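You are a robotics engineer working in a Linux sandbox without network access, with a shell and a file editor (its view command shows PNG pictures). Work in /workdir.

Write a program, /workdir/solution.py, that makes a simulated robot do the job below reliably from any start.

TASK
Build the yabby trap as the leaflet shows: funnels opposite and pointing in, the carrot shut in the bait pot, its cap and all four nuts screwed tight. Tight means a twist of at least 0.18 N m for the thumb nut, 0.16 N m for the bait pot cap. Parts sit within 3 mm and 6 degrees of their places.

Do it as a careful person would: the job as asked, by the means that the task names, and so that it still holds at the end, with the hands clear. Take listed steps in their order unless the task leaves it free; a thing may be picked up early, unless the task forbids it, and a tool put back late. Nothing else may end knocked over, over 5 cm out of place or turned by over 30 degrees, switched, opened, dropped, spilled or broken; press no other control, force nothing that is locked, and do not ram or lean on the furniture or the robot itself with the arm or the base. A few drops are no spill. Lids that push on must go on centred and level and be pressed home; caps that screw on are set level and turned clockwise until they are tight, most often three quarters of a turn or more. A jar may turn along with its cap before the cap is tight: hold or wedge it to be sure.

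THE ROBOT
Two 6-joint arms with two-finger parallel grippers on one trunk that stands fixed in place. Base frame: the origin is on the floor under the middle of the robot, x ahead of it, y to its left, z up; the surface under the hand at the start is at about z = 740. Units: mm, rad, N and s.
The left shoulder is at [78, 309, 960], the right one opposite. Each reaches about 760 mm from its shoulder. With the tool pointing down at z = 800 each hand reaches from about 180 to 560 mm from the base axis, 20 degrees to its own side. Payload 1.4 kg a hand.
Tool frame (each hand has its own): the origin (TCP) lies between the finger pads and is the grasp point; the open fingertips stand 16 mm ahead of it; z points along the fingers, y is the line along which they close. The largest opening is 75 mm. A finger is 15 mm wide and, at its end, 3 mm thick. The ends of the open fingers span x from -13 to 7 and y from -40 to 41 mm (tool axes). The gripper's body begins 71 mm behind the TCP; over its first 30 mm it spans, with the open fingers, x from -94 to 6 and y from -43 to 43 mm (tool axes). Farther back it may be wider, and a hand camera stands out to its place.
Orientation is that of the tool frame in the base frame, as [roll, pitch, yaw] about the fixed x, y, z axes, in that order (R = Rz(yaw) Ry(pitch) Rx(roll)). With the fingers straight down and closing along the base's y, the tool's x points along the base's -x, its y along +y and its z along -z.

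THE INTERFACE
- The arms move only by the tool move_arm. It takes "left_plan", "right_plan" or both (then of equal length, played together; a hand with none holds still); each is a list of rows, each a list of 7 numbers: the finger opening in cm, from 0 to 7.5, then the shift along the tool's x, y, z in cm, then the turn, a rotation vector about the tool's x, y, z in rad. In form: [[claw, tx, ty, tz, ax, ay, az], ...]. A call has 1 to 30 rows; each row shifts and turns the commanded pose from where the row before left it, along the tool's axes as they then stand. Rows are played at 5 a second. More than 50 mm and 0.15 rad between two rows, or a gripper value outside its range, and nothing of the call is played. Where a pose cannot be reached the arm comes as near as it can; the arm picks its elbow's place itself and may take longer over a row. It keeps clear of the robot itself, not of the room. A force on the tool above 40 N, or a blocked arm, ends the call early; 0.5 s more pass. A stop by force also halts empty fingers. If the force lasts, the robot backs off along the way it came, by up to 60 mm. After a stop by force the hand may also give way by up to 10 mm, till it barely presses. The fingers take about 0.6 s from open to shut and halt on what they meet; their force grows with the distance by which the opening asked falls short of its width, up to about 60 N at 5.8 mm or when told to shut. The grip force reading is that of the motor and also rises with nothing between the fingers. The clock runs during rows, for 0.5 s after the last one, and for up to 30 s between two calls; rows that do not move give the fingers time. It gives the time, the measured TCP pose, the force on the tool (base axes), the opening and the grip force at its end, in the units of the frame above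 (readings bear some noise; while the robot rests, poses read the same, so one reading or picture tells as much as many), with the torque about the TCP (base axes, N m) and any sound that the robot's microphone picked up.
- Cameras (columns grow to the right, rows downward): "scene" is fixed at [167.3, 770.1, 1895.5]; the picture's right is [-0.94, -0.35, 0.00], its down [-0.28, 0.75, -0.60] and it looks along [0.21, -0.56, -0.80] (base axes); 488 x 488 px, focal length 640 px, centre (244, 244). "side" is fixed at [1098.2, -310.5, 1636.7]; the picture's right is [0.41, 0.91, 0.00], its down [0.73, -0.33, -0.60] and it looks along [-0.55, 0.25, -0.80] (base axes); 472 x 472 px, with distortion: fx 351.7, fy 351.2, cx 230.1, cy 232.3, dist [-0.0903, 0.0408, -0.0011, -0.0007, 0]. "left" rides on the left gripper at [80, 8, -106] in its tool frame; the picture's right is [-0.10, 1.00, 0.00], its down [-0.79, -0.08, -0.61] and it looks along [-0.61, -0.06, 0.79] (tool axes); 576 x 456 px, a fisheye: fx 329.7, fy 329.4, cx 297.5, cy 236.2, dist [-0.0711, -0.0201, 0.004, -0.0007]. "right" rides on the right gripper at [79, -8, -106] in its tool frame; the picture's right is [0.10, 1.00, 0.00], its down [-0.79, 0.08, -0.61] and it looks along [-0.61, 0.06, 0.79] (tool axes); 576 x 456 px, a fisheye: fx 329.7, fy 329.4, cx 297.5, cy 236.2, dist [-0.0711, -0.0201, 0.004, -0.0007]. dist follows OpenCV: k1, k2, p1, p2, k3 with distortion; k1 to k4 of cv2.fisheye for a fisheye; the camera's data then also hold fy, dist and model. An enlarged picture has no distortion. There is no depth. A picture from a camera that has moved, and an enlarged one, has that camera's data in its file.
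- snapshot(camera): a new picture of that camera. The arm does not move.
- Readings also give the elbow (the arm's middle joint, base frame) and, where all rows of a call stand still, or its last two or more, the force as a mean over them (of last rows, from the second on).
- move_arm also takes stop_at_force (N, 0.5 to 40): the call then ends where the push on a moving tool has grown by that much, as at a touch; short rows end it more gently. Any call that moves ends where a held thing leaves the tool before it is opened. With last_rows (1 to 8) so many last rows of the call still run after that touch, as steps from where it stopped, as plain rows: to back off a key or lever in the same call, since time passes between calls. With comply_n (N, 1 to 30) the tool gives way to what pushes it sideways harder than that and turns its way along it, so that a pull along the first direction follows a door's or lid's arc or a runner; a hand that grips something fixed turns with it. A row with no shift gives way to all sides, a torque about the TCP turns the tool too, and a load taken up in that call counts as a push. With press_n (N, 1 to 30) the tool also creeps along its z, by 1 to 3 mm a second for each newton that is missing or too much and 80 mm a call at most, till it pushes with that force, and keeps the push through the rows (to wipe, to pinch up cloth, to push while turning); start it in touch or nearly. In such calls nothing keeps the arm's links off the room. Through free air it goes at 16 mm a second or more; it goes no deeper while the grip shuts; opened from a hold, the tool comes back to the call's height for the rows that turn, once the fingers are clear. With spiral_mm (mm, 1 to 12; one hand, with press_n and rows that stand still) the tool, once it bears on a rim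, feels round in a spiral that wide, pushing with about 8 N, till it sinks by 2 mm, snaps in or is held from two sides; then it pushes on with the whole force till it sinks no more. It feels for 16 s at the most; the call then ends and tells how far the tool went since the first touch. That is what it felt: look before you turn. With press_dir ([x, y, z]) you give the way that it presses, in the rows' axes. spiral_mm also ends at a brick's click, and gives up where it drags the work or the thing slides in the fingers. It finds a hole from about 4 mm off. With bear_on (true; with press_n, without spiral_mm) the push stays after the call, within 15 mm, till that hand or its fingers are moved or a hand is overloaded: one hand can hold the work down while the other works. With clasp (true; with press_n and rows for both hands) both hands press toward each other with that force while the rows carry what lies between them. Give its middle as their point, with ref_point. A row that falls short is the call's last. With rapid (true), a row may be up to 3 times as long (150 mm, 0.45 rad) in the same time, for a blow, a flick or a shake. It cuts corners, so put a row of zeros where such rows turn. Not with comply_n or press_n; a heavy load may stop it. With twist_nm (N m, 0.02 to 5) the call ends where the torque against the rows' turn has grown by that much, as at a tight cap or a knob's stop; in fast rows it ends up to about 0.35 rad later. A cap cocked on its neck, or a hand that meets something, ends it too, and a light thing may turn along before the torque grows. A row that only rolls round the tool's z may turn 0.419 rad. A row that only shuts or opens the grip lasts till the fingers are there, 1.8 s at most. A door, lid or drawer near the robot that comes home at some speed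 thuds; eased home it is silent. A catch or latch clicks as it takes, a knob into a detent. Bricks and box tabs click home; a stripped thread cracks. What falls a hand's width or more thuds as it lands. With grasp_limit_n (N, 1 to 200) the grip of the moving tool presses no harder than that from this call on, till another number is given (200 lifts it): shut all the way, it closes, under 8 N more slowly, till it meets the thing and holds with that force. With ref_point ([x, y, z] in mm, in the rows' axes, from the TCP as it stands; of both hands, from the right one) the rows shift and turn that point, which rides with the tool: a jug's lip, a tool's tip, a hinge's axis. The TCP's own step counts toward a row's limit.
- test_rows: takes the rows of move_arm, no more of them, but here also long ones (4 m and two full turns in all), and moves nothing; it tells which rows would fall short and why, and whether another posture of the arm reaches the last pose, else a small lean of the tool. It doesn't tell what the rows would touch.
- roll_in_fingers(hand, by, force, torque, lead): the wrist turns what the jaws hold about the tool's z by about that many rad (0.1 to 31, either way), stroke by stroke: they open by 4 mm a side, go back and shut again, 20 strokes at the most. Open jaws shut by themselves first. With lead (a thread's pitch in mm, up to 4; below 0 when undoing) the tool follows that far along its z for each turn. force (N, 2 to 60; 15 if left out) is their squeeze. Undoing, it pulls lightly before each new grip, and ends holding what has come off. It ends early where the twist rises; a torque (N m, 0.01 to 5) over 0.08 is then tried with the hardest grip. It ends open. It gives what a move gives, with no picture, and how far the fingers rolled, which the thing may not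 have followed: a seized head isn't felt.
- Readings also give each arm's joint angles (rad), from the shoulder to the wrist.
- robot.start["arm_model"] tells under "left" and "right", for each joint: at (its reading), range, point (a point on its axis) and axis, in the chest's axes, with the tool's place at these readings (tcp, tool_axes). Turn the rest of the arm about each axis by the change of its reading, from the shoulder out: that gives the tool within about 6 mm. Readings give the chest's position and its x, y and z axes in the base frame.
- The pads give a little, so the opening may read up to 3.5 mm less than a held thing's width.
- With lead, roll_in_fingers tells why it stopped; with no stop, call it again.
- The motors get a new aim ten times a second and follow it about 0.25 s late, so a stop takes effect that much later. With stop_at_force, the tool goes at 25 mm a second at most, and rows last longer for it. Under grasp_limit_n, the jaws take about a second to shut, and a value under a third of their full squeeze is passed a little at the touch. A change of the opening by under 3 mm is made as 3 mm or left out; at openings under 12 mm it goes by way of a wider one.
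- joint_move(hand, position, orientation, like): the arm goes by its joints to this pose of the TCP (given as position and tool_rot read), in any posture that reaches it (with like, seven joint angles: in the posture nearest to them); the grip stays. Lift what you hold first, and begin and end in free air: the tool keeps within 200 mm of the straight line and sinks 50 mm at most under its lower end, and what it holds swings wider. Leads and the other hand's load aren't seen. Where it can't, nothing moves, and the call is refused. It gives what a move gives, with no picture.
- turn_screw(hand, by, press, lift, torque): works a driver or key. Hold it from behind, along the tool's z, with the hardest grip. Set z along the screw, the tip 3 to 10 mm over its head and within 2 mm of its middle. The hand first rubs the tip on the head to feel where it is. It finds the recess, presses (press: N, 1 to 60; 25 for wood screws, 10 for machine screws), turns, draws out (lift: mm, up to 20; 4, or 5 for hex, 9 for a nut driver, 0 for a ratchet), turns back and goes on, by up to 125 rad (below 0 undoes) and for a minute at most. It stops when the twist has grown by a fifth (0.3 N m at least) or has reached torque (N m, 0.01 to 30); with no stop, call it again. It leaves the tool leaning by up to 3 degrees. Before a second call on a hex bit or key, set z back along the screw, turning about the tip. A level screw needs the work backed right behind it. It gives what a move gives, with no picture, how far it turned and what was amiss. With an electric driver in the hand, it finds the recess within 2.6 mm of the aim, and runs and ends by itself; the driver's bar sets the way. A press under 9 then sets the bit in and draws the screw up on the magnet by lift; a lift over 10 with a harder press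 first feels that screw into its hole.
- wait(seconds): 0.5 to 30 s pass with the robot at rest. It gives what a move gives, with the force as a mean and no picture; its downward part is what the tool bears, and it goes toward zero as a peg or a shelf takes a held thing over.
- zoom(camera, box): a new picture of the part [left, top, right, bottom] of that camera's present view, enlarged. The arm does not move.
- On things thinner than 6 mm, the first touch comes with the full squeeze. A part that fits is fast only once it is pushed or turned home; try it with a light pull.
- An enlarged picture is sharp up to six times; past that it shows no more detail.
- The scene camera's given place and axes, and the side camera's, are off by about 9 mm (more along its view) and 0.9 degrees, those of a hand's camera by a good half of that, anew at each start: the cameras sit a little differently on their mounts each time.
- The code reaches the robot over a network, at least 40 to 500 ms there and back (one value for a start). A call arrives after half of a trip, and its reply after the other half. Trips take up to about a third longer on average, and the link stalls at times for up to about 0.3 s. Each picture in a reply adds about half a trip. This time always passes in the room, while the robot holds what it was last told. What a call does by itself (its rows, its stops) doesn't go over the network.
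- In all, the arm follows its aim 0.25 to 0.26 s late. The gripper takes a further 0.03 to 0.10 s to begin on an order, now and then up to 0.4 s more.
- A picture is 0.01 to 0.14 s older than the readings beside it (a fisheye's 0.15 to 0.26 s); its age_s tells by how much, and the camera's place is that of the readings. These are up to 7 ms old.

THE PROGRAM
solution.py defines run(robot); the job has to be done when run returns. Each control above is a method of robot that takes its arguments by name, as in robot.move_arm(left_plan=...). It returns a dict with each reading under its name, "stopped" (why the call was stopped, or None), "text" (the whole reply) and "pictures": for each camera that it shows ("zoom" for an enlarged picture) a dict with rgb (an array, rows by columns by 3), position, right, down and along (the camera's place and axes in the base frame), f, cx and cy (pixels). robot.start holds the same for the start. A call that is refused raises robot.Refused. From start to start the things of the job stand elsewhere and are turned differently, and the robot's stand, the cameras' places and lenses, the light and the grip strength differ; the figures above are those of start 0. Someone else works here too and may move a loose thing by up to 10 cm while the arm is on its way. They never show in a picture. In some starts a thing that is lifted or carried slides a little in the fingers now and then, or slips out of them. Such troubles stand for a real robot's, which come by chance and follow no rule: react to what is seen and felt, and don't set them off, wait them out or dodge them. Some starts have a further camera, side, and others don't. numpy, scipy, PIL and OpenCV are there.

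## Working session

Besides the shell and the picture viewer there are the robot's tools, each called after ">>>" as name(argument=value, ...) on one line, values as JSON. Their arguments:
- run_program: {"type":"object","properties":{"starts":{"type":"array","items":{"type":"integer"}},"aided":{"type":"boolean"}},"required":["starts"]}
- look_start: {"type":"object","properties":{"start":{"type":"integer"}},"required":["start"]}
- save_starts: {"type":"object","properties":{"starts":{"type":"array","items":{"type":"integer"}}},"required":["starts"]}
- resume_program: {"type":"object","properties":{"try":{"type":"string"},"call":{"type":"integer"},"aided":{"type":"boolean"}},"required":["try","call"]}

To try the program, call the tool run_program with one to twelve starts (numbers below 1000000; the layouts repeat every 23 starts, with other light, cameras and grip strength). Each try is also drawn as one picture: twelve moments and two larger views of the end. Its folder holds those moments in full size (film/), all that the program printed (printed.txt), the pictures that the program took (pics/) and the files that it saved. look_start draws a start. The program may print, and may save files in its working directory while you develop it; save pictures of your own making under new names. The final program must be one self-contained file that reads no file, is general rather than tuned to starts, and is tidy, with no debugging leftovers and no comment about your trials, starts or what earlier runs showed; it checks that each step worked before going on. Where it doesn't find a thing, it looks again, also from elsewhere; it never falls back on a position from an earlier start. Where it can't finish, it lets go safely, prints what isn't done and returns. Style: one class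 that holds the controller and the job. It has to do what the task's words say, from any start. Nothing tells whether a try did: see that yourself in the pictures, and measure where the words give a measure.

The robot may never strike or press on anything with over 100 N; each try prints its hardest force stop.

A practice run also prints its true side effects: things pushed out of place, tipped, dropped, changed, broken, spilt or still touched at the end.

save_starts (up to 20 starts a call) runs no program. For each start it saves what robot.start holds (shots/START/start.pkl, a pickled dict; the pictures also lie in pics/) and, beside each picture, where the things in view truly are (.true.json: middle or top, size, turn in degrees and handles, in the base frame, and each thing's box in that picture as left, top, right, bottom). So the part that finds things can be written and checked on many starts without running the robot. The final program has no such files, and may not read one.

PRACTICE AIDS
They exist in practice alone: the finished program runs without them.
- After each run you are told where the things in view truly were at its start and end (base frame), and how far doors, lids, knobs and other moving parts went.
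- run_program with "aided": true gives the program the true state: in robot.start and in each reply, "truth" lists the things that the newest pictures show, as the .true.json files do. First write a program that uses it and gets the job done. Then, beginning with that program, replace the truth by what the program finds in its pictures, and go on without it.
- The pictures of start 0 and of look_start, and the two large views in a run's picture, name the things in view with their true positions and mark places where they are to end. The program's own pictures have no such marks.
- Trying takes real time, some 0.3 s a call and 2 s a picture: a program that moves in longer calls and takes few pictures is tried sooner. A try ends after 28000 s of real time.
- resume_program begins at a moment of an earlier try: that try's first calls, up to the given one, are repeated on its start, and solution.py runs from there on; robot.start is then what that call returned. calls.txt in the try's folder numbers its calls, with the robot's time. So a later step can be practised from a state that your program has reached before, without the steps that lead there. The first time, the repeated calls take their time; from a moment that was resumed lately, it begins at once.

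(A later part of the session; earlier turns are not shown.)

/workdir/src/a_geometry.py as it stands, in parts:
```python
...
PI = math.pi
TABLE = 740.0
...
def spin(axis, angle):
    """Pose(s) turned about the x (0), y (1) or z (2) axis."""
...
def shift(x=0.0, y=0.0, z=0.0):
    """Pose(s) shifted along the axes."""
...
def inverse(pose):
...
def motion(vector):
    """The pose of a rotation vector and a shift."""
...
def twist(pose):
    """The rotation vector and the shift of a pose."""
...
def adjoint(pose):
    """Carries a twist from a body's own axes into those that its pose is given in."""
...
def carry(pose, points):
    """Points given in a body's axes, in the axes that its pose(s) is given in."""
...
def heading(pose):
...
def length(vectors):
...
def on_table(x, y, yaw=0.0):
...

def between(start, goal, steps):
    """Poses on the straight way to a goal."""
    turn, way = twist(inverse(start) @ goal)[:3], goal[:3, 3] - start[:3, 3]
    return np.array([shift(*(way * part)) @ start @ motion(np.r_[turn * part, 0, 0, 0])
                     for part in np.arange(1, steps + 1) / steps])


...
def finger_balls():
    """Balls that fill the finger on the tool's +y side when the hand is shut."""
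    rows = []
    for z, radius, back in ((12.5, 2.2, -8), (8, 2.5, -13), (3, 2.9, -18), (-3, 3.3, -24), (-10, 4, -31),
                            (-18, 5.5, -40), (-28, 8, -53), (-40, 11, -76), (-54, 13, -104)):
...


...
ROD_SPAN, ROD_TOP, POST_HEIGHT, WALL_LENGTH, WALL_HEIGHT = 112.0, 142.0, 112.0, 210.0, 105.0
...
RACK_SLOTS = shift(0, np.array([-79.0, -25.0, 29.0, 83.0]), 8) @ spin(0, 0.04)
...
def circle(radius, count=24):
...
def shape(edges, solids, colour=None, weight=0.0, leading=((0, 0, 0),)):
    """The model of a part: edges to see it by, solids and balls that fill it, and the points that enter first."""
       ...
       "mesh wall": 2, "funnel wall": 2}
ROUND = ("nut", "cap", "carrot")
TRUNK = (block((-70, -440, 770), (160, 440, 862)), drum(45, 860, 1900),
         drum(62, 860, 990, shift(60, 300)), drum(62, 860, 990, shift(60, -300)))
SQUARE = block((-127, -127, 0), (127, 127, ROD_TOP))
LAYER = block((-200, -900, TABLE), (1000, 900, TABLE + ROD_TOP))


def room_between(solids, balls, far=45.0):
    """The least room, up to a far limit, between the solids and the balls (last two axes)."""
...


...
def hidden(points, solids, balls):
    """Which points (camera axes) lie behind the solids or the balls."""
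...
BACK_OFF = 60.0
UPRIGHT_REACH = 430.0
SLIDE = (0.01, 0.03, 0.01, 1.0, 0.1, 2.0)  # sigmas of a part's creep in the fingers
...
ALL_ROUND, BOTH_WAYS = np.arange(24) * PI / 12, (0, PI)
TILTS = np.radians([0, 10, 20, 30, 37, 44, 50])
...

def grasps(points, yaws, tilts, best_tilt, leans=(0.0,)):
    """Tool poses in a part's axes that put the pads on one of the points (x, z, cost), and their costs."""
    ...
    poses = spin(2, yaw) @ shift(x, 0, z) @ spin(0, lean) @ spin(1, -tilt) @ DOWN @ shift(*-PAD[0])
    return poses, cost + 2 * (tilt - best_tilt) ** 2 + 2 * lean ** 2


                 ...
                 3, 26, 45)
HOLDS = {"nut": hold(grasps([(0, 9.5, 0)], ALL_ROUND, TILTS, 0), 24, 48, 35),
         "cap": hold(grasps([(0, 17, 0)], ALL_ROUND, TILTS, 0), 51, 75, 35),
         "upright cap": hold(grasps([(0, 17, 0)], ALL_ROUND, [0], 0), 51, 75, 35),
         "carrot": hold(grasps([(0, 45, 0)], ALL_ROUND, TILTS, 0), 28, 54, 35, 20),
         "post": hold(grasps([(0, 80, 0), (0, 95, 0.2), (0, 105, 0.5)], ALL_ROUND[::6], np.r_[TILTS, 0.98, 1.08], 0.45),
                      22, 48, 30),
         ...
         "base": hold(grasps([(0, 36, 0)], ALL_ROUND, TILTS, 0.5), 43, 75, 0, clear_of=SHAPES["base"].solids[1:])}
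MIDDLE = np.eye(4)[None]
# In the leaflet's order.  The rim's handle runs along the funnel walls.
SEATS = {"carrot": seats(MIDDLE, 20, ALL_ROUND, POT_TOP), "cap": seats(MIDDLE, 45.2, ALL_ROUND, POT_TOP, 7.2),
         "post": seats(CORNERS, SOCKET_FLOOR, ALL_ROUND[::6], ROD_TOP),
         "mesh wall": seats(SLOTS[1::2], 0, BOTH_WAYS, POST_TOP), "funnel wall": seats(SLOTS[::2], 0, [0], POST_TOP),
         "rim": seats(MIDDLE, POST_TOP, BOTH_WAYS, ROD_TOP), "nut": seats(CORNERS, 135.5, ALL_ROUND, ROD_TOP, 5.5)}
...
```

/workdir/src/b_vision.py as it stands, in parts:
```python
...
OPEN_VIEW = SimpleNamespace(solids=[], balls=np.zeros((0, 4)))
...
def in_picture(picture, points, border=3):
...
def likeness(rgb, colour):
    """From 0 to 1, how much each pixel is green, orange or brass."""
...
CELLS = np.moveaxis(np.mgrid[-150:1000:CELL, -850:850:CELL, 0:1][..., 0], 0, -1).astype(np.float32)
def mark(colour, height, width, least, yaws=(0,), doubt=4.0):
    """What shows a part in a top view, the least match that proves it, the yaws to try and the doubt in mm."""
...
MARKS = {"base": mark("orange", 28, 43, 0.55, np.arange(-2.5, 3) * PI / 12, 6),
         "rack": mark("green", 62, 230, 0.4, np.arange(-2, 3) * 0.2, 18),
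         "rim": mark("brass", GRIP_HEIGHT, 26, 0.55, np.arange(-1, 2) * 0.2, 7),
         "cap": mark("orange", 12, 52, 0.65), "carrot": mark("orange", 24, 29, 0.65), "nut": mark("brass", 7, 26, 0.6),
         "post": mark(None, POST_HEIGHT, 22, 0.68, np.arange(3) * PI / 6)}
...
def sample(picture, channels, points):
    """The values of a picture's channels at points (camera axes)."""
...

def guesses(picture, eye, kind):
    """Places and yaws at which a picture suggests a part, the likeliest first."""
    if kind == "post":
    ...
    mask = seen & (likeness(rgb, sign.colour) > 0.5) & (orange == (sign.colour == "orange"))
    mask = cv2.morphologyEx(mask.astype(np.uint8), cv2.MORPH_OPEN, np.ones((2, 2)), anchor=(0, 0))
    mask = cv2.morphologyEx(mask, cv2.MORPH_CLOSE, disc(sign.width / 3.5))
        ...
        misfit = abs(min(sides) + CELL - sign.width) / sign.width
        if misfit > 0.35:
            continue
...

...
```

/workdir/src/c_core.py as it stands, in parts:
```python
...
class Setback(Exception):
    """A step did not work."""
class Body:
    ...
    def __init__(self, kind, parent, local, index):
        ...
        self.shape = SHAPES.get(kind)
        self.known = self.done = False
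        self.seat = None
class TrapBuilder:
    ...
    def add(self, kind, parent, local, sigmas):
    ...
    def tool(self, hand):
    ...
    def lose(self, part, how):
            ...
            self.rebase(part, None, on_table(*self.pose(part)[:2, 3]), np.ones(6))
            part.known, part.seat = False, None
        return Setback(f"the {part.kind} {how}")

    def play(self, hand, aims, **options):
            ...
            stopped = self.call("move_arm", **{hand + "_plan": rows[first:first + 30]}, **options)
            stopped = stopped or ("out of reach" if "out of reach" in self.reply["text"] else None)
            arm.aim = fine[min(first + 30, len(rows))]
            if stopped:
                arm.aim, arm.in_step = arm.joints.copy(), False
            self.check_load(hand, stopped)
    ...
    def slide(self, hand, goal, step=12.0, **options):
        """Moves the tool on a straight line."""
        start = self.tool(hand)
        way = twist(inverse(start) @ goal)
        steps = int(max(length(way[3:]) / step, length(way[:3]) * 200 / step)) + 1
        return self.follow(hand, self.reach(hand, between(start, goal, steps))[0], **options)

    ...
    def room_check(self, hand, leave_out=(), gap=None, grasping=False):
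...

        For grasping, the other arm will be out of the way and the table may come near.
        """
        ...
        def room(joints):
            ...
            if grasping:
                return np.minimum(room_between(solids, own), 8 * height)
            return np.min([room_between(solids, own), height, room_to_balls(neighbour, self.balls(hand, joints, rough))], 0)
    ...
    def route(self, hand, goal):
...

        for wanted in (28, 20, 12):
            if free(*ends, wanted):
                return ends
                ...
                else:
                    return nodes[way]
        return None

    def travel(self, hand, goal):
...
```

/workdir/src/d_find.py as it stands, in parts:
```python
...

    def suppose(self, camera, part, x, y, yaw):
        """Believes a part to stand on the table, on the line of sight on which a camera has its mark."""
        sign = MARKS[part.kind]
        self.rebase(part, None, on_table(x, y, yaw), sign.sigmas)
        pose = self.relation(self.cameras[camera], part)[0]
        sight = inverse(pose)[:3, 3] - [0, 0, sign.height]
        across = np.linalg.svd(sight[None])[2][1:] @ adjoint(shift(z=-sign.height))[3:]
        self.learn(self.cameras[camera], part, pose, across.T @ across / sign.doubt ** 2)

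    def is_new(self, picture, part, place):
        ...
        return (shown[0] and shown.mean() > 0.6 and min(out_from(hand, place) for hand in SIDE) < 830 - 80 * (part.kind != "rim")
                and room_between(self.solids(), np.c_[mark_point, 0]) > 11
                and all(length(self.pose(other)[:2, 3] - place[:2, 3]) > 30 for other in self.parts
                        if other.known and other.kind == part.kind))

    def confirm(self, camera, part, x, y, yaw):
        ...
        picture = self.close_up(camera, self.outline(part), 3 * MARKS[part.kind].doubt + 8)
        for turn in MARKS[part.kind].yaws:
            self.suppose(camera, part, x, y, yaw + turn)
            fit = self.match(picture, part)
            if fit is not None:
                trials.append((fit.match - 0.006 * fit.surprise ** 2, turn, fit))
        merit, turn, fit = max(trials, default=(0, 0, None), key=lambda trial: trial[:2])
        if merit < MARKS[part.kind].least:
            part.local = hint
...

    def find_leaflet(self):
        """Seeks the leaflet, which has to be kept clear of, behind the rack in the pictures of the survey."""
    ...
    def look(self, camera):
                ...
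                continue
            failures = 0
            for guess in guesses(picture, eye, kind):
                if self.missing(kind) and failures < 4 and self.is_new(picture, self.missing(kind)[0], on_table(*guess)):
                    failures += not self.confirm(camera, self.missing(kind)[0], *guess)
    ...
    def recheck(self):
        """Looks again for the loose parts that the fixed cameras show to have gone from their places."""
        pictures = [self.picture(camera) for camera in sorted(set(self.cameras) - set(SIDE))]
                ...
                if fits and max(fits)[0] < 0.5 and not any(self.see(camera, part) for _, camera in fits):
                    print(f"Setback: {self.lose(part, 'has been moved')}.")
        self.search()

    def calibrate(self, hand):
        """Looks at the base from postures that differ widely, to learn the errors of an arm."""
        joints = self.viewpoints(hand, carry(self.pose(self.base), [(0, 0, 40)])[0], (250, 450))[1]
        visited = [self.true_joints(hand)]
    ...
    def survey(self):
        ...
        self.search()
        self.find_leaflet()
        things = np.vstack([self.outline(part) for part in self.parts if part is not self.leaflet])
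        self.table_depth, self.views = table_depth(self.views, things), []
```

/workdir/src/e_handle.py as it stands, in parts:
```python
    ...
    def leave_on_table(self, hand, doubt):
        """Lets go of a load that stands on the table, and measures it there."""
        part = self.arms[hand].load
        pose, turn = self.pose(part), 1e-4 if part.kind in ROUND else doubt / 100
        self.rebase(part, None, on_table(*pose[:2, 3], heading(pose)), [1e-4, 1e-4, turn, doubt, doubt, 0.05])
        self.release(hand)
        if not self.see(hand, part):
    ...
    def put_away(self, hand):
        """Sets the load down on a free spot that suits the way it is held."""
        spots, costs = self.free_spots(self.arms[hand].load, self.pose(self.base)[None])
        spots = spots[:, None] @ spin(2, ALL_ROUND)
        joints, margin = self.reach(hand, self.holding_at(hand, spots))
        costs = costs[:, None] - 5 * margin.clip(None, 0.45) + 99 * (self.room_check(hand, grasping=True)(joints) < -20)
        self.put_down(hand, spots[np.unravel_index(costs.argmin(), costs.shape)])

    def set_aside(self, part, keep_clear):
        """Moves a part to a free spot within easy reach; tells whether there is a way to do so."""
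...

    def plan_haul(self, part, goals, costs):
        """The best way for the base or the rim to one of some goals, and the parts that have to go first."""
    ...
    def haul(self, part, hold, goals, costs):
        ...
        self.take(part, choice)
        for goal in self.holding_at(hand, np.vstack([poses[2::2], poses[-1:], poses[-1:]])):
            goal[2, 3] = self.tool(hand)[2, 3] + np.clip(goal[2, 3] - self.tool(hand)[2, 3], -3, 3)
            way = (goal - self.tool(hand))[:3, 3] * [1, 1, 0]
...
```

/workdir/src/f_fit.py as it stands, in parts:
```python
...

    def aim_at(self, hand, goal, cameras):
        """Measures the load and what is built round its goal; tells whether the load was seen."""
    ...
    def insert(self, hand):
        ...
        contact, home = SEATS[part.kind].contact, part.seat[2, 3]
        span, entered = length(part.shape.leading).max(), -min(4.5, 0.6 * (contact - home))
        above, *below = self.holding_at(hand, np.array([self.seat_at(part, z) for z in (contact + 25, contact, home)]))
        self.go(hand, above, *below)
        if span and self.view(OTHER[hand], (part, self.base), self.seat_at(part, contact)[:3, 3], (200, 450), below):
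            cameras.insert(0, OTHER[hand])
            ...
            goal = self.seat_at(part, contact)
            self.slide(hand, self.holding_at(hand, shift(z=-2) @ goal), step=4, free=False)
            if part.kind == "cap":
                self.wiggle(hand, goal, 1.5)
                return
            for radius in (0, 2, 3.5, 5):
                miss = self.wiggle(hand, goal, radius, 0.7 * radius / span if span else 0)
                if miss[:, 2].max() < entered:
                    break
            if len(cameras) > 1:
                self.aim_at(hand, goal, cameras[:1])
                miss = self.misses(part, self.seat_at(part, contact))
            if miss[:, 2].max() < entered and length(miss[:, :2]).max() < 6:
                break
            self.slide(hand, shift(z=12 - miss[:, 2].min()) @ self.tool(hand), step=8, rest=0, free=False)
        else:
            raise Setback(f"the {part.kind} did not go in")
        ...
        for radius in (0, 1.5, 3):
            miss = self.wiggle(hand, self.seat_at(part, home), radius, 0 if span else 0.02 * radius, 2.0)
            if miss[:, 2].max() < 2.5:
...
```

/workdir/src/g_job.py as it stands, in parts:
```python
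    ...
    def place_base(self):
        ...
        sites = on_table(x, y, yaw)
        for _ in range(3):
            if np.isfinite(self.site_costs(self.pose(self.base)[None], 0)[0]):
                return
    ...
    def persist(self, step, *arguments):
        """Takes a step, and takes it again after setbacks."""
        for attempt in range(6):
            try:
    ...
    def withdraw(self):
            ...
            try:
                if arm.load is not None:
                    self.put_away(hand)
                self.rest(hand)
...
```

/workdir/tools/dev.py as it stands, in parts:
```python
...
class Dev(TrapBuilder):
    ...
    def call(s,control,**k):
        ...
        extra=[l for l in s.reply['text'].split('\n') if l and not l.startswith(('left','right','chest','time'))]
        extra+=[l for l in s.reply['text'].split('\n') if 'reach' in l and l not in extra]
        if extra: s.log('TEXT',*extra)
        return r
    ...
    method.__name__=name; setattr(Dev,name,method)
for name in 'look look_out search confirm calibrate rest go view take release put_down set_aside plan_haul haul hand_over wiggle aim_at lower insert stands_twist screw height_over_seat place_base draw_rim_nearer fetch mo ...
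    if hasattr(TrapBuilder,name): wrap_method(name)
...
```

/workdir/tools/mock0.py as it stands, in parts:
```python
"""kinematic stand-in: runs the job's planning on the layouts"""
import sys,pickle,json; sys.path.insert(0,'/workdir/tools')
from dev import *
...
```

```bash
cd /workdir; cat > /tmp/e4.py <<'EOF'
import sys; sys.path.insert(0,'/workdir/tools')
from ed import edit
edit('a_geometry.py',
'''def between(start, goal, steps):
    """Poses on the straight way to a goal."""
    turn, way = twist(inverse(start) @ goal)[:3], goal[:3, 3] - start[:3, 3]
    return np.array([shift(*(way * part)) @ start @ motion(np.r_[turn * part, 0, 0, 0])
                     for part in np.arange(1, steps + 1) / steps])
''','''def between(start, goal, steps, braking=1):
    """Poses on the straight way to a goal; with a braking over 1 they close up toward it."""
    turn, way = twist(inverse(start) @ goal)[:3], goal[:3, 3] - start[:3, 3]
    return np.array([shift(*(way * part)) @ start @ motion(np.r_[turn * part, 0, 0, 0])
                     for part in 1 - np.linspace(1, 0, steps + 1)[1:] ** braking])
''',
'''    for z, radius, back in ((12.5, 2.2, -8), (8, 2.5, -13),''','''    rows = [[(x, 0.4, 14.8, 1.2) for x in (-5, 6.8)]]
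    for z, radius, back in ((12.5, 2.2, -8), (8, 2.5, -13),''',
'''when the hand is shut."""
    rows = []
''','''when the hand is shut."""
''',
'UPRIGHT_REACH = 430.0','UPRIGHT_REACH = 438.0',
'''ROUND = ("nut", "cap", "carrot")
''','''ROUND = ("nut", "cap", "carrot")
# Radius and half height of the parts that can topple, and the tilts from which they fall back upright.
TOPPLING = {"nut": (13.1, 6.2, (0, 0.35, 0.7)), "cap": (25.9, 12.2, (0, 0.35, 0.6)),
            "carrot": (14.5, 24.3, (0, 0.17)), "post": (11.0, POST_HEIGHT / 2, (0,))}
''',
'''def room_between(solids''','''def tilted(kind, tilt):
    """The pose of a part that touches the table at a tilt, with its middle over the origin."""
    radius, middle, _ = TOPPLING.get(kind, (0, 0, ()))
    return shift(z=radius * abs(math.sin(tilt)) + middle * abs(math.cos(tilt))) @ spin(1, tilt) @ shift(z=-middle)


def room_between(solids''',
'''HOLDS = {"nut": hold(grasps([(0, 9.5, 0)], ALL_ROUND, TILTS, 0), 24, 48, 35),''',
'''HOLDS = {"nut": hold(grasps([(0, 10, 0), (0, 12.2, 0.3)], ALL_ROUND, TILTS, 0), 24, 48, 35),''',
'''MIDDLE = np.eye(4)[None]
''','''ANY_TILT = np.radians(np.arange(-177.5, 180, 5))
RIGHTING = {kind: hold(grasps([(0, z, 0) for z in heights], BOTH_WAYS, ANY_TILT, ANY_TILT[:, None]), HOLDS[kind].width,
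                       HOLDS[kind].opening, 35, HOLDS[kind].squeeze)
            for kind, heights in (("nut", (3, 7.4, 10)), ("cap", (8, 17)), ("carrot", (35,)), ("post", (80,)))}
MIDDLE = np.eye(4)[None]
''')
edit('a_geometry.py','ANY_TILT, ANY_TILT[:, None])','ANY_TILT)',
'def grasps(points, yaws, tilts, best_tilt, leans=(0.0,)):','def grasps(points, yaws, tilts, best_tilt=None, leans=(0.0,)):',
'return poses, cost + 2 * (tilt - best_tilt) ** 2 + 2 * lean ** 2','return poses, cost + 2 * lean ** 2 + (0 if best_tilt is None else 2 * (tilt - best_tilt) ** 2)')
edit('b_vision.py',
'''def guesses(picture, eye, kind):
    """Places and yaws at which a picture suggests a part, the likeliest first."""''','''def guesses(picture, eye, kind, known, slack):
    """Places and yaws at which a picture suggests a part, beside some known solids; the likeliest first."""''',
'''    mask = cv2.morphologyEx(mask.astype(np.uint8), cv2.MORPH_OPEN''','''    rays = carry(inverse(eye) @ shift(z=TABLE + sign.height), CELLS[mask])
    mask[mask] = ~hidden(2 * rays, [(inverse(eye) @ pose, half + 3) for pose, half in known], OPEN_VIEW.balls)
    mask = cv2.morphologyEx(mask.astype(np.uint8), cv2.MORPH_OPEN''',
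'if misfit > 0.35:','if misfit > slack:')
edit('c_core.py',
'self.known = self.done = False','self.known = self.done = self.strayed = False',
'''            part.known, part.seat = False, None
''','''            part.known, part.strayed, part.seat = False, True, None
''',
'''            stopped = stopped or ("out of reach" if "out of reach" in self.reply["text"] else None)
            arm.aim = fine[min(first + 30, len(rows))]
''','''            arm.aim = fine[min(first + 30, len(rows))]
            arm.in_step &= "out of reach" not in self.reply["text"]
''',
'''        steps = int(max(length(way[3:]) / step, length(way[:3]) * 200 / step)) + 1
        return self.follow(hand, self.reach(hand, between(start, goal, steps))[0], **options)''',
'''        steps = int(1.5 * max(length(way[3:]), length(way[:3]) * 200) / step) + 1
        return self.follow(hand, self.reach(hand, between(start, goal, steps, 1.7))[0], **options)''',
'''"""Moves the tool on a straight line."""''','''"""Moves the tool on a straight line, and slowly at its end."""''',
'np.minimum(room_between(solids, own), 8 * height)','np.minimum(room_between(solids, own), 8 * (height - 1.5))',
'''        if arm.load is not None:
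            load = carry_balls''','''        if arm.load is not None and not grasping:
            load = carry_balls''',
'''        For grasping, the other arm will be out of the way and the table may come near.''','''        For grasping, only the arm counts; the other will be out of the way, and the table may come near.''',
'''                else:
                    return nodes[way]
''','''                else:
                    return tighten(nodes[way], wanted)
''',
'''        for wanted in (28, 20, 12):
''','''        def tighten(corners, wanted):
            for part, k in itertools.product((0.5, 0.5, 0.3), range(1, len(corners) - 1)):
                nearer = corners[k] + part * ((corners[k - 1] + corners[k + 1]) / 2 - corners[k])
                if free(corners[k - 1], nearer, 28) and free(nearer, corners[k + 1], 28):
                    corners[k] = nearer
            return corners

        for wanted in (28, 20, 12):
''')
edit('c_core.py','tighten(corners, wanted)','tighten(corners)','tighten(nodes[way], wanted)','tighten(nodes[way])')
edit('d_find.py',
'''    def suppose(self, camera, part, x, y, yaw):
        """Believes a part to stand on the table, on the line of sight on which a camera has its mark."""
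        sign = MARKS[part.kind]
        self.rebase(part, None, on_table(x, y, yaw), sign.sigmas)
        pose = self.relation(self.cameras[camera], part)[0]
        sight = inverse(pose)[:3, 3] - [0, 0, sign.height]
        across = np.linalg.svd(sight[None])[2][1:] @ adjoint(shift(z=-sign.height))[3:]
        self.learn(self.cameras[camera], part, pose, across.T @ across / sign.doubt ** 2)
''','''    def suppose(self, camera, part, x, y, yaw, tilt=0.0):
        """Believes a part to rest on the table or in the base, on the line of sight on which a camera has its mark."""
        sign, eye = MARKS[part.kind], self.pose(self.cameras[camera])[:3, 3]
        posture, sigmas = tilted(part.kind, tilt), np.add(sign.sigmas, [0, 0, 0.26 * bool(tilt), 0, 0, 0])
        if self.base.known and np.abs(carry(inverse(self.pose(self.base)), [(x, y, TABLE)])).max() < 127:
            posture, sigmas = shift(z=7) @ posture, sigmas + [0.08, 0.08, 0, 0, 0, 3]
        sight, point = np.array([x, y, TABLE + sign.height]) - eye, carry(posture, [(0, 0, sign.height)])[0]
        x, y, _ = eye + sight * (TABLE + point[2] - eye[2]) / sight[2]
        self.rebase(part, None, on_table(x, y, yaw) @ shift(-point[0]) @ posture, sigmas, inverse(posture))
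        pose = self.relation(self.cameras[camera], part)[0]
        across = np.linalg.svd([inverse(pose)[:3, 3] - [0, 0, sign.height]])[2][1:] @ adjoint(shift(z=-sign.height))[3:]
        self.learn(self.cameras[camera], part, pose, across.T @ across / sign.doubt ** 2)
''',
'''                and room_between(self.solids(), np.c_[mark_point, 0]) > 11
                and all(length(self.pose(other)[:2, 3] - place[:2, 3]) > 30 for other in self.parts
                        if other.known and other.kind == part.kind))
''','''                and room_between(self.solids(), np.c_[mark_point, 0]) > (0 if part.strayed and part.kind in ROUND else 18))
''',
'''        for turn in MARKS[part.kind].yaws:
            self.suppose(camera, part, x, y, yaw + turn)
            fit = self.match(picture, part)
            if fit is not None:
                trials.append((fit.match - 0.006 * fit.surprise ** 2, turn, fit))
        merit, turn, fit = max(trials, default=(0, 0, None), key=lambda trial: trial[:2])
''','''        postures = [(yaw + turn, 0.0) for turn in MARKS[part.kind].yaws]
        if part.strayed and part.kind in ROUND:
            postures += [(turn, PI / 2) for turn in ALL_ROUND[::2]]
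        for posture in postures:
            self.suppose(camera, part, x, y, *posture)
            fit = self.match(picture, part)
            if fit is not None:
                trials.append((fit.match - 0.006 * fit.surprise ** 2 - 0.03 * posture[1], posture, fit))
        merit, posture, fit = max(trials, default=(0, 0, None), key=lambda trial: trial[:2])
''',
'''        self.suppose(camera, part, x, y, yaw + turn)
        self.learn(''','''        self.suppose(camera, part, x, y, *posture)
        self.learn(''',
'''            failures = 0
            for guess in guesses(picture, eye, kind):
''','''            failures, strayed = 0, self.missing(kind)[0].strayed
            alike = [(self.pose(part) @ part.shape.solids[0][0], part.shape.solids[0][1]) for part in self.parts
                     if part.known and part.kind in (*ROUND, "base") and kind in ROUND]
            for guess in guesses(picture, eye, kind, alike, 0.65 if strayed else 0.35):
''',
'''    def find_leaflet(self):''','''    def orient_rack(self):
        """Turns the rack round if the pictures of the survey show the funnels on its other side."""
        rings = RACK_SLOTS[2:] @ shift(0, 10, WALL_HEIGHT / 2) @ spin(0, PI / 2)
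        funnels, shown = carry(rings, np.c_[circle(29), np.zeros(24)]), np.zeros(2)
        for (picture, eye), way in itertools.product(self.views, (0, 1)):
            points = carry(inverse(eye) @ self.pose(self.rack) @ spin(2, way * PI), funnels)
            shown[way] += likeness(sample(picture, picture["rgb"], points), "orange")[in_picture(picture, points)].sum()
        if shown[1] > shown[0]:
            self.rebase(self.rack, None, self.pose(self.rack) @ spin(2, PI), [1e-4, 1e-4, 0.01, 3, 3, 0.05])
            self.fill_rack()

    def find_leaflet(self):''',
'''        self.find_leaflet()
''','''        self.orient_rack()
        self.find_leaflet()
''',
'''                    print(f"Setback: {self.lose(part, 'has been moved')}.")
        self.search()
''','''                    print(f"Setback: {self.lose(part, 'has been moved')}.")
        self.search()
        for part in self.parts * 2:
            if part.kind in TOPPLING and part.parent is None and self.pose(part)[2, 2] < 0.7:
                self.turn_over(part)
''',
'''"""Looks again for the loose parts that the fixed cameras show to have gone from their places."""''',
'''"""Finds the loose parts again that the fixed cameras show to have gone, and rights those that have toppled."""''')
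edit('e_handle.py',
'''        """Lets go of a load that stands on the table, and measures it there."""
        part = self.arms[hand].load
        pose, turn = self.pose(part), 1e-4 if part.kind in ROUND else doubt / 100
        self.rebase(part, None, on_table(*pose[:2, 3], heading(pose)), [1e-4, 1e-4, turn, doubt, doubt, 0.05])
''','''        """Lets go of a load that touches the table, and measures it where it comes to rest."""
        part = self.arms[hand].load
        pose, turn = self.pose(part), 1e-4 if part.kind in ROUND else doubt / 100
        posture, yaw = np.eye(4), heading(pose)
        if pose[2, 2] < 0.5:
            posture, yaw, turn = tilted(part.kind, PI / 2), math.atan2(pose[1, 2], pose[0, 2]), 0.1
        place = on_table(*(pose @ inverse(posture))[:2, 3], yaw)
        self.rebase(part, None, place @ posture, [1e-4, 1e-4, turn, doubt, doubt, 0.05], inverse(posture))
''',
'''        spots, costs = self.free_spots(self.arms[hand].load, self.pose(self.base)[None])
        spots = spots[:, None] @ spin(2, ALL_ROUND)
        joints, margin = self.reach(hand, self.holding_at(hand, spots))
        costs = costs[:, None] - 5 * margin.clip(None, 0.45) + 99 * (self.room_check(hand, grasping=True)(joints) < -20)
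        self.put_down(hand, spots[np.unravel_index(costs.argmin(), costs.shape)])
''','''        spots, costs = self.free_spots(self.arms[hand].load, self.pose(self.base)[None])
        spots = spots[:, None] @ spin(2, ALL_ROUND)
        joints, margin = self.reach(hand, self.holding_at(hand, spots))
        room = self.room_check(hand, grasping=True)(joints)
        costs = costs[:, None] + 0.3 / margin.clip(0.001, 0.45) + 20 / room.clip(0.1, 30)
        self.put_down(hand, spots[np.unravel_index(costs.argmin(), costs.shape)])
''',
'''    def plan_haul(''','''    def turn_over(self, part):
        """Sets a lying part upright or, as the hand cannot tilt farther, one that is upside down on its edge."""
        pose, hold = self.pose(part), RIGHTING[part.kind]
        upside_down = pose[2, 2] < -0.7
        tilts = PI / 2 + np.array([0, 0.1, 0.2]) if upside_down else np.array(TOPPLING[part.kind][2])
        spots, costs = (found[:8] for found in self.free_spots(part, self.pose(self.base)[None]))
        goals = (spots[:, None, None] @ spin(2, ALL_ROUND[::2, None]) @ [tilted(part.kind, tilt) for tilt in tilts])
        costs = np.broadcast_to(costs[:, None, None] + 3 * (tilts - tilts[0]), goals.shape[:3])
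        choices = []
        for turn in ALL_ROUND[::2] if upside_down else [0.0]:
            part.local = pose @ spin(2, turn)
            choices.append((self.choose_grasp(part, hold, goals.reshape(-1, 4, 4), hold.lift, costs.ravel()), turn))
        choice, turn = min(choices, key=lambda pair: pair[0].cost if pair[0] else np.inf)
        part.local = pose @ spin(2, turn)
        if choice is None:
            raise Setback(f"the {part.kind} has toppled where it cannot be righted")
        self.pick(part, choice)
        self.put_down(choice.hand, choice.goal)

    def plan_haul(''',
'''        for goal in self.holding_at(hand, np.vstack([poses[2::2], poses[-1:], poses[-1:]])):
''','''        for count, place in enumerate([*poses[2::2], poses[-1], poses[-1]]):
            if count in (3, 6, 8):
                self.track(self.picture(hand), part, (0.002, 0.002, 0.02, 0.7, 0.7, 0.3))
            goal = self.holding_at(hand, place)
''')
edit('f_fit.py',
'''    def aim_at(self''','''    def tap_in(self, hand, goal):
        """Sets the load down again and again, each time where its way in most likely is; tells whether it sank in."""
        part, lead, tops = self.arms[hand].load, np.zeros(2), [-2.0]
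        places = np.mgrid[-5:5.1:0.5, -5:5.1:0.5].reshape(2, -1).T
        chances = (1 + (length(places) / 3) ** 2) ** -2

        def catches(offsets):
            return np.exp(-(length(offsets) / 1.3) ** 4)

        for tap in range(12):
            top, target = np.median(tops), places[(catches(places[:, None] - places) @ chances).argmax()]
            aim, lifted = shift(*target + lead) @ goal, shift(*self.misses(part, goal)[0, :2], top + 4) @ goal
            hop = np.vstack([[lifted], shift(z=top + np.array([4.5, 4.5, 2.5, 0.5, -1])) @ aim])
            self.follow(hand, self.reach(hand, self.holding_at(hand, hop))[0], rest=0, free=False)
            self.wiggle(hand, aim, 0)
            miss = self.misses(part, goal)[0]
            if top - 4 < miss[2] and (miss[2] < top - 0.7 or not tap):
                self.wiggle(hand, shift(*miss[:2]) @ goal, 2)
            depth = self.misses(part, goal)[0, 2]
            if depth < top - 3.5:
                return True
            tops.append(depth)
            lead = np.clip(lead + (target - miss[:2]) / 2, -3, 3)
            chances *= 1 - 0.9 * catches(places - miss[:2])
        return False

    def rock_in(self, hand, goal, witness):
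        """Rocks a wide load on its seat until all its leading points sink in; the other hand's camera may check it."""
        part = self.arms[hand].load
        self.slide(hand, self.holding_at(hand, shift(z=-2) @ goal), step=4, free=False)
        for radius in (0, 2, 3.5, 5):
            if self.wiggle(hand, goal, radius, 0.7 * radius / length(part.shape.leading).max())[:, 2].max() < -4.5:
                break
        self.aim_at(hand, goal, witness)
        miss = self.misses(part, self.seat_at(part, SEATS[part.kind].contact))
        return miss[:, 2].max() < -4.5 and length(miss[:, :2]).max() < 6

    def aim_at(self''',
'''        span, entered = length(part.shape.leading).max(), -min(4.5, 0.6 * (contact - home))
''','''        wide = len(part.shape.leading) > 1
''',
'if span and self.view(','if wide and self.view(',
'''            self.slide(hand, self.holding_at(hand, shift(z=-2) @ goal), step=4, free=False)
            if part.kind == "cap":
                self.wiggle(hand, goal, 1.5)
                return
            for radius in (0, 2, 3.5, 5):
                miss = self.wiggle(hand, goal, radius, 0.7 * radius / span if span else 0)
                if miss[:, 2].max() < entered:
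                    break
            if len(cameras) > 1:
                self.aim_at(hand, goal, cameras[:1])
                miss = self.misses(part, self.seat_at(part, contact))
            if miss[:, 2].max() < entered and length(miss[:, :2]).max() < 6:
                break
            self.slide(hand, shift(z=12 - miss[:, 2].min()) @ self.tool(hand), step=8, rest=0, free=False)
''','''            if part.kind == "cap":
                self.slide(hand, self.holding_at(hand, shift(z=-2) @ goal), step=4, free=False)
                self.wiggle(hand, goal, 1.5)
                return
            if self.rock_in(hand, goal, cameras[:-1]) if wide else self.tap_in(hand, goal):
                break
            lift = 12 - self.misses(part, goal)[:, 2].min()
            self.slide(hand, shift(z=lift) @ self.tool(hand), step=8, rest=0, free=False)
''',
'0 if span else 0.02 * radius','0 if wide else 0.02 * radius')
edit('g_job.py',
'''        for _ in range(3):
            if np.isfinite(self.site_costs(self.pose(self.base)[None], 0)[0]):''','''        for spare in (0, 0, -3, -6):
            if np.isfinite(self.site_costs(self.pose(self.base)[None], spare)[0]):''',
'for attempt in range(6):','for attempt in range(8):')
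edit('/workdir/tools/dev.py',"put_away recheck lose'","put_away recheck lose tap_in rock_in turn_over'",
'''        extra+=[l for l in s.reply['text'].split('\\n') if 'reach' in l and l not in extra]''','''        extra=[l for l in extra if not l.startswith(('stops so far','stopped in'))]+[l for l in s.reply['text'].split('\\n') if 'reach' in l and l not in extra]''')
EOF
python3 /tmp/e4.py; tools/build.sh; cat > /tmp/t9.py <<'EOF'
import sys; sys.path.insert(0,'/workdir/tools')
from mock0 import *
os.chdir('/tmp')
for n in (0,5):
  for kind,tilt in (('nut',PI/2),('nut',PI),('cap',PI/2),('cap',PI),('carrot',PI/2),('post',PI/2)):
    out=[]
    for (x,y) in ((330,-250),(450,-130),(560,-560)):
      for yaw in ((0,1.2,2.4,3.6,4.8) if tilt<2 else (0,)):
        s=M(Mock(n)); s.survey(); p=[q for q in s.parts if q.kind==kind][0]
        for q in s.parts:
            if q is not p and q.parent is None and q.kind in ROUND and length(q.local[:2,3]-[x,y])<90: q.local=shift(1000)@q.local
        p.local=on_table(x,y,yaw)@tilted(kind,tilt); t=time.time()
        try: s.turn_over(p); out.append('%.0f'%np.degrees(np.arccos(np.clip(s.pose(p)[2,2],-1,1))))
        except Setback as e: out.append('X' if 'toppled' in str(e) else str(e))
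      out.append('|')
    print(n,kind,round(tilt,1),*out,'%.1f s'%(time.time()-t),flush=True)
EOF
python3 /tmp/t9.py
```

```text
0 nut 1.6 X X X X X | X X X X X | X X X X X | 0.4 s
0 nut 3.1 X | X | X | 5.0 s
0 cap 1.6 X 0 0 X 0 | X X X X 0 | X X X 0 X | 0.3 s
0 cap 3.1 90 | X | 90 | 3.3 s
0 carrot 1.6 0 0 0 X 0 | X X X X X | X X 0 0 X | 0.1 s
  limit -0.41 ['put_down', 'leave_on_table', 'release', 'slide']
0 post 1.6 0 0 0 0 0 | X X 0 0 X | X X 0 0 X | 0.0 s
5 nut 1.6 X X 0 X X | X X X X X | X X X X X | 0.4 s
5 nut 3.1 X | X | X | 4.7 s
5 cap 1.6 X X 0 X 0 | X X 0 0 0 | X X X 0 X | 0.2 s
5 cap 3.1 90 | 90 | 90 | 3.2 s
5 carrot 1.6 0 0 0 X 0 | X X 0 0 0 | X X 0 0 X | 0.1 s
  limit -0.29 ['put_down', 'leave_on_table', 'release', 'slide']
5 post 1.6 0 0 0 0 0 | X X 0 0 0 | X X 0 0 X | 0.0 s
```

```bash
cd /workdir; ls; ls tools; wc -l src/*; cat tools/build.sh; cat /tmp/t9.py
```

```text
pics
runs
shots
solution.py
src
start0
tools
v
__pycache__
bf1.py
build.sh
bun.py
cal0.py
cal1.py
cal2.py
cal3.py
dev.py
dev_old.py
ed.py
edge0.py
env.py
exp.py
f1.py
f2.py
full.py
g1.py
g2.py
g3.py
g4.py
grid.py
ins.py
ins2.py
kfit.py
kin.py
m1.py
memlog.sh
mock0.py
mockall.sh
mosaic.py
pr.sh
refit.py
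replay9.py
slides.py
sv.py
sv2.py
t1.py
t2.py
t3.py
t4.py
t5.py
t6.py
t7.py
t8.py
trap.py
v1.py
vf.py
   520 src/a_geometry.py
   339 src/b_vision.py
   449 src/c_core.py
   177 src/d_find.py
   267 src/e_handle.py
   219 src/f_fit.py
   142 src/g_job.py
  2113 total
#!/bin/bash
cd /workdir/src; cat [a-z]_*.py > /workdir/tools/trap.tmp && mv /workdir/tools/trap.tmp /workdir/tools/trap.py
import sys; sys.path.insert(0,'/workdir/tools')
from mock0 import *
os.chdir('/tmp')
for n in (0,5):
  for kind,tilt in (('nut',PI/2),('nut',PI),('cap',PI/2),('cap',PI),('carrot',PI/2),('post',PI/2)):
    out=[]
    for (x,y) in ((330,-250),(450,-130),(560,-560)):
      for yaw in ((0,1.2,2.4,3.6,4.8) if tilt<2 else (0,)):
        s=M(Mock(n)); s.survey(); p=[q for q in s.parts if q.kind==kind][0]
        for q in s.parts:
            if q is not p and q.parent is None and q.kind in ROUND and length(q.local[:2,3]-[x,y])<90: q.local=shift(1000)@q.local
        p.local=on_table(x,y,yaw)@tilted(kind,tilt); t=time.time()
        try: s.turn_over(p); out.append('%.0f'%np.degrees(np.arccos(np.clip(s.pose(p)[2,2],-1,1))))
        except Setback as e: out.append('X' if 'toppled' in str(e) else str(e))
      out.append('|')
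    print(n,kind,round(tilt,1),*out,'%.1f s'%(time.time()-t),flush=True)
```

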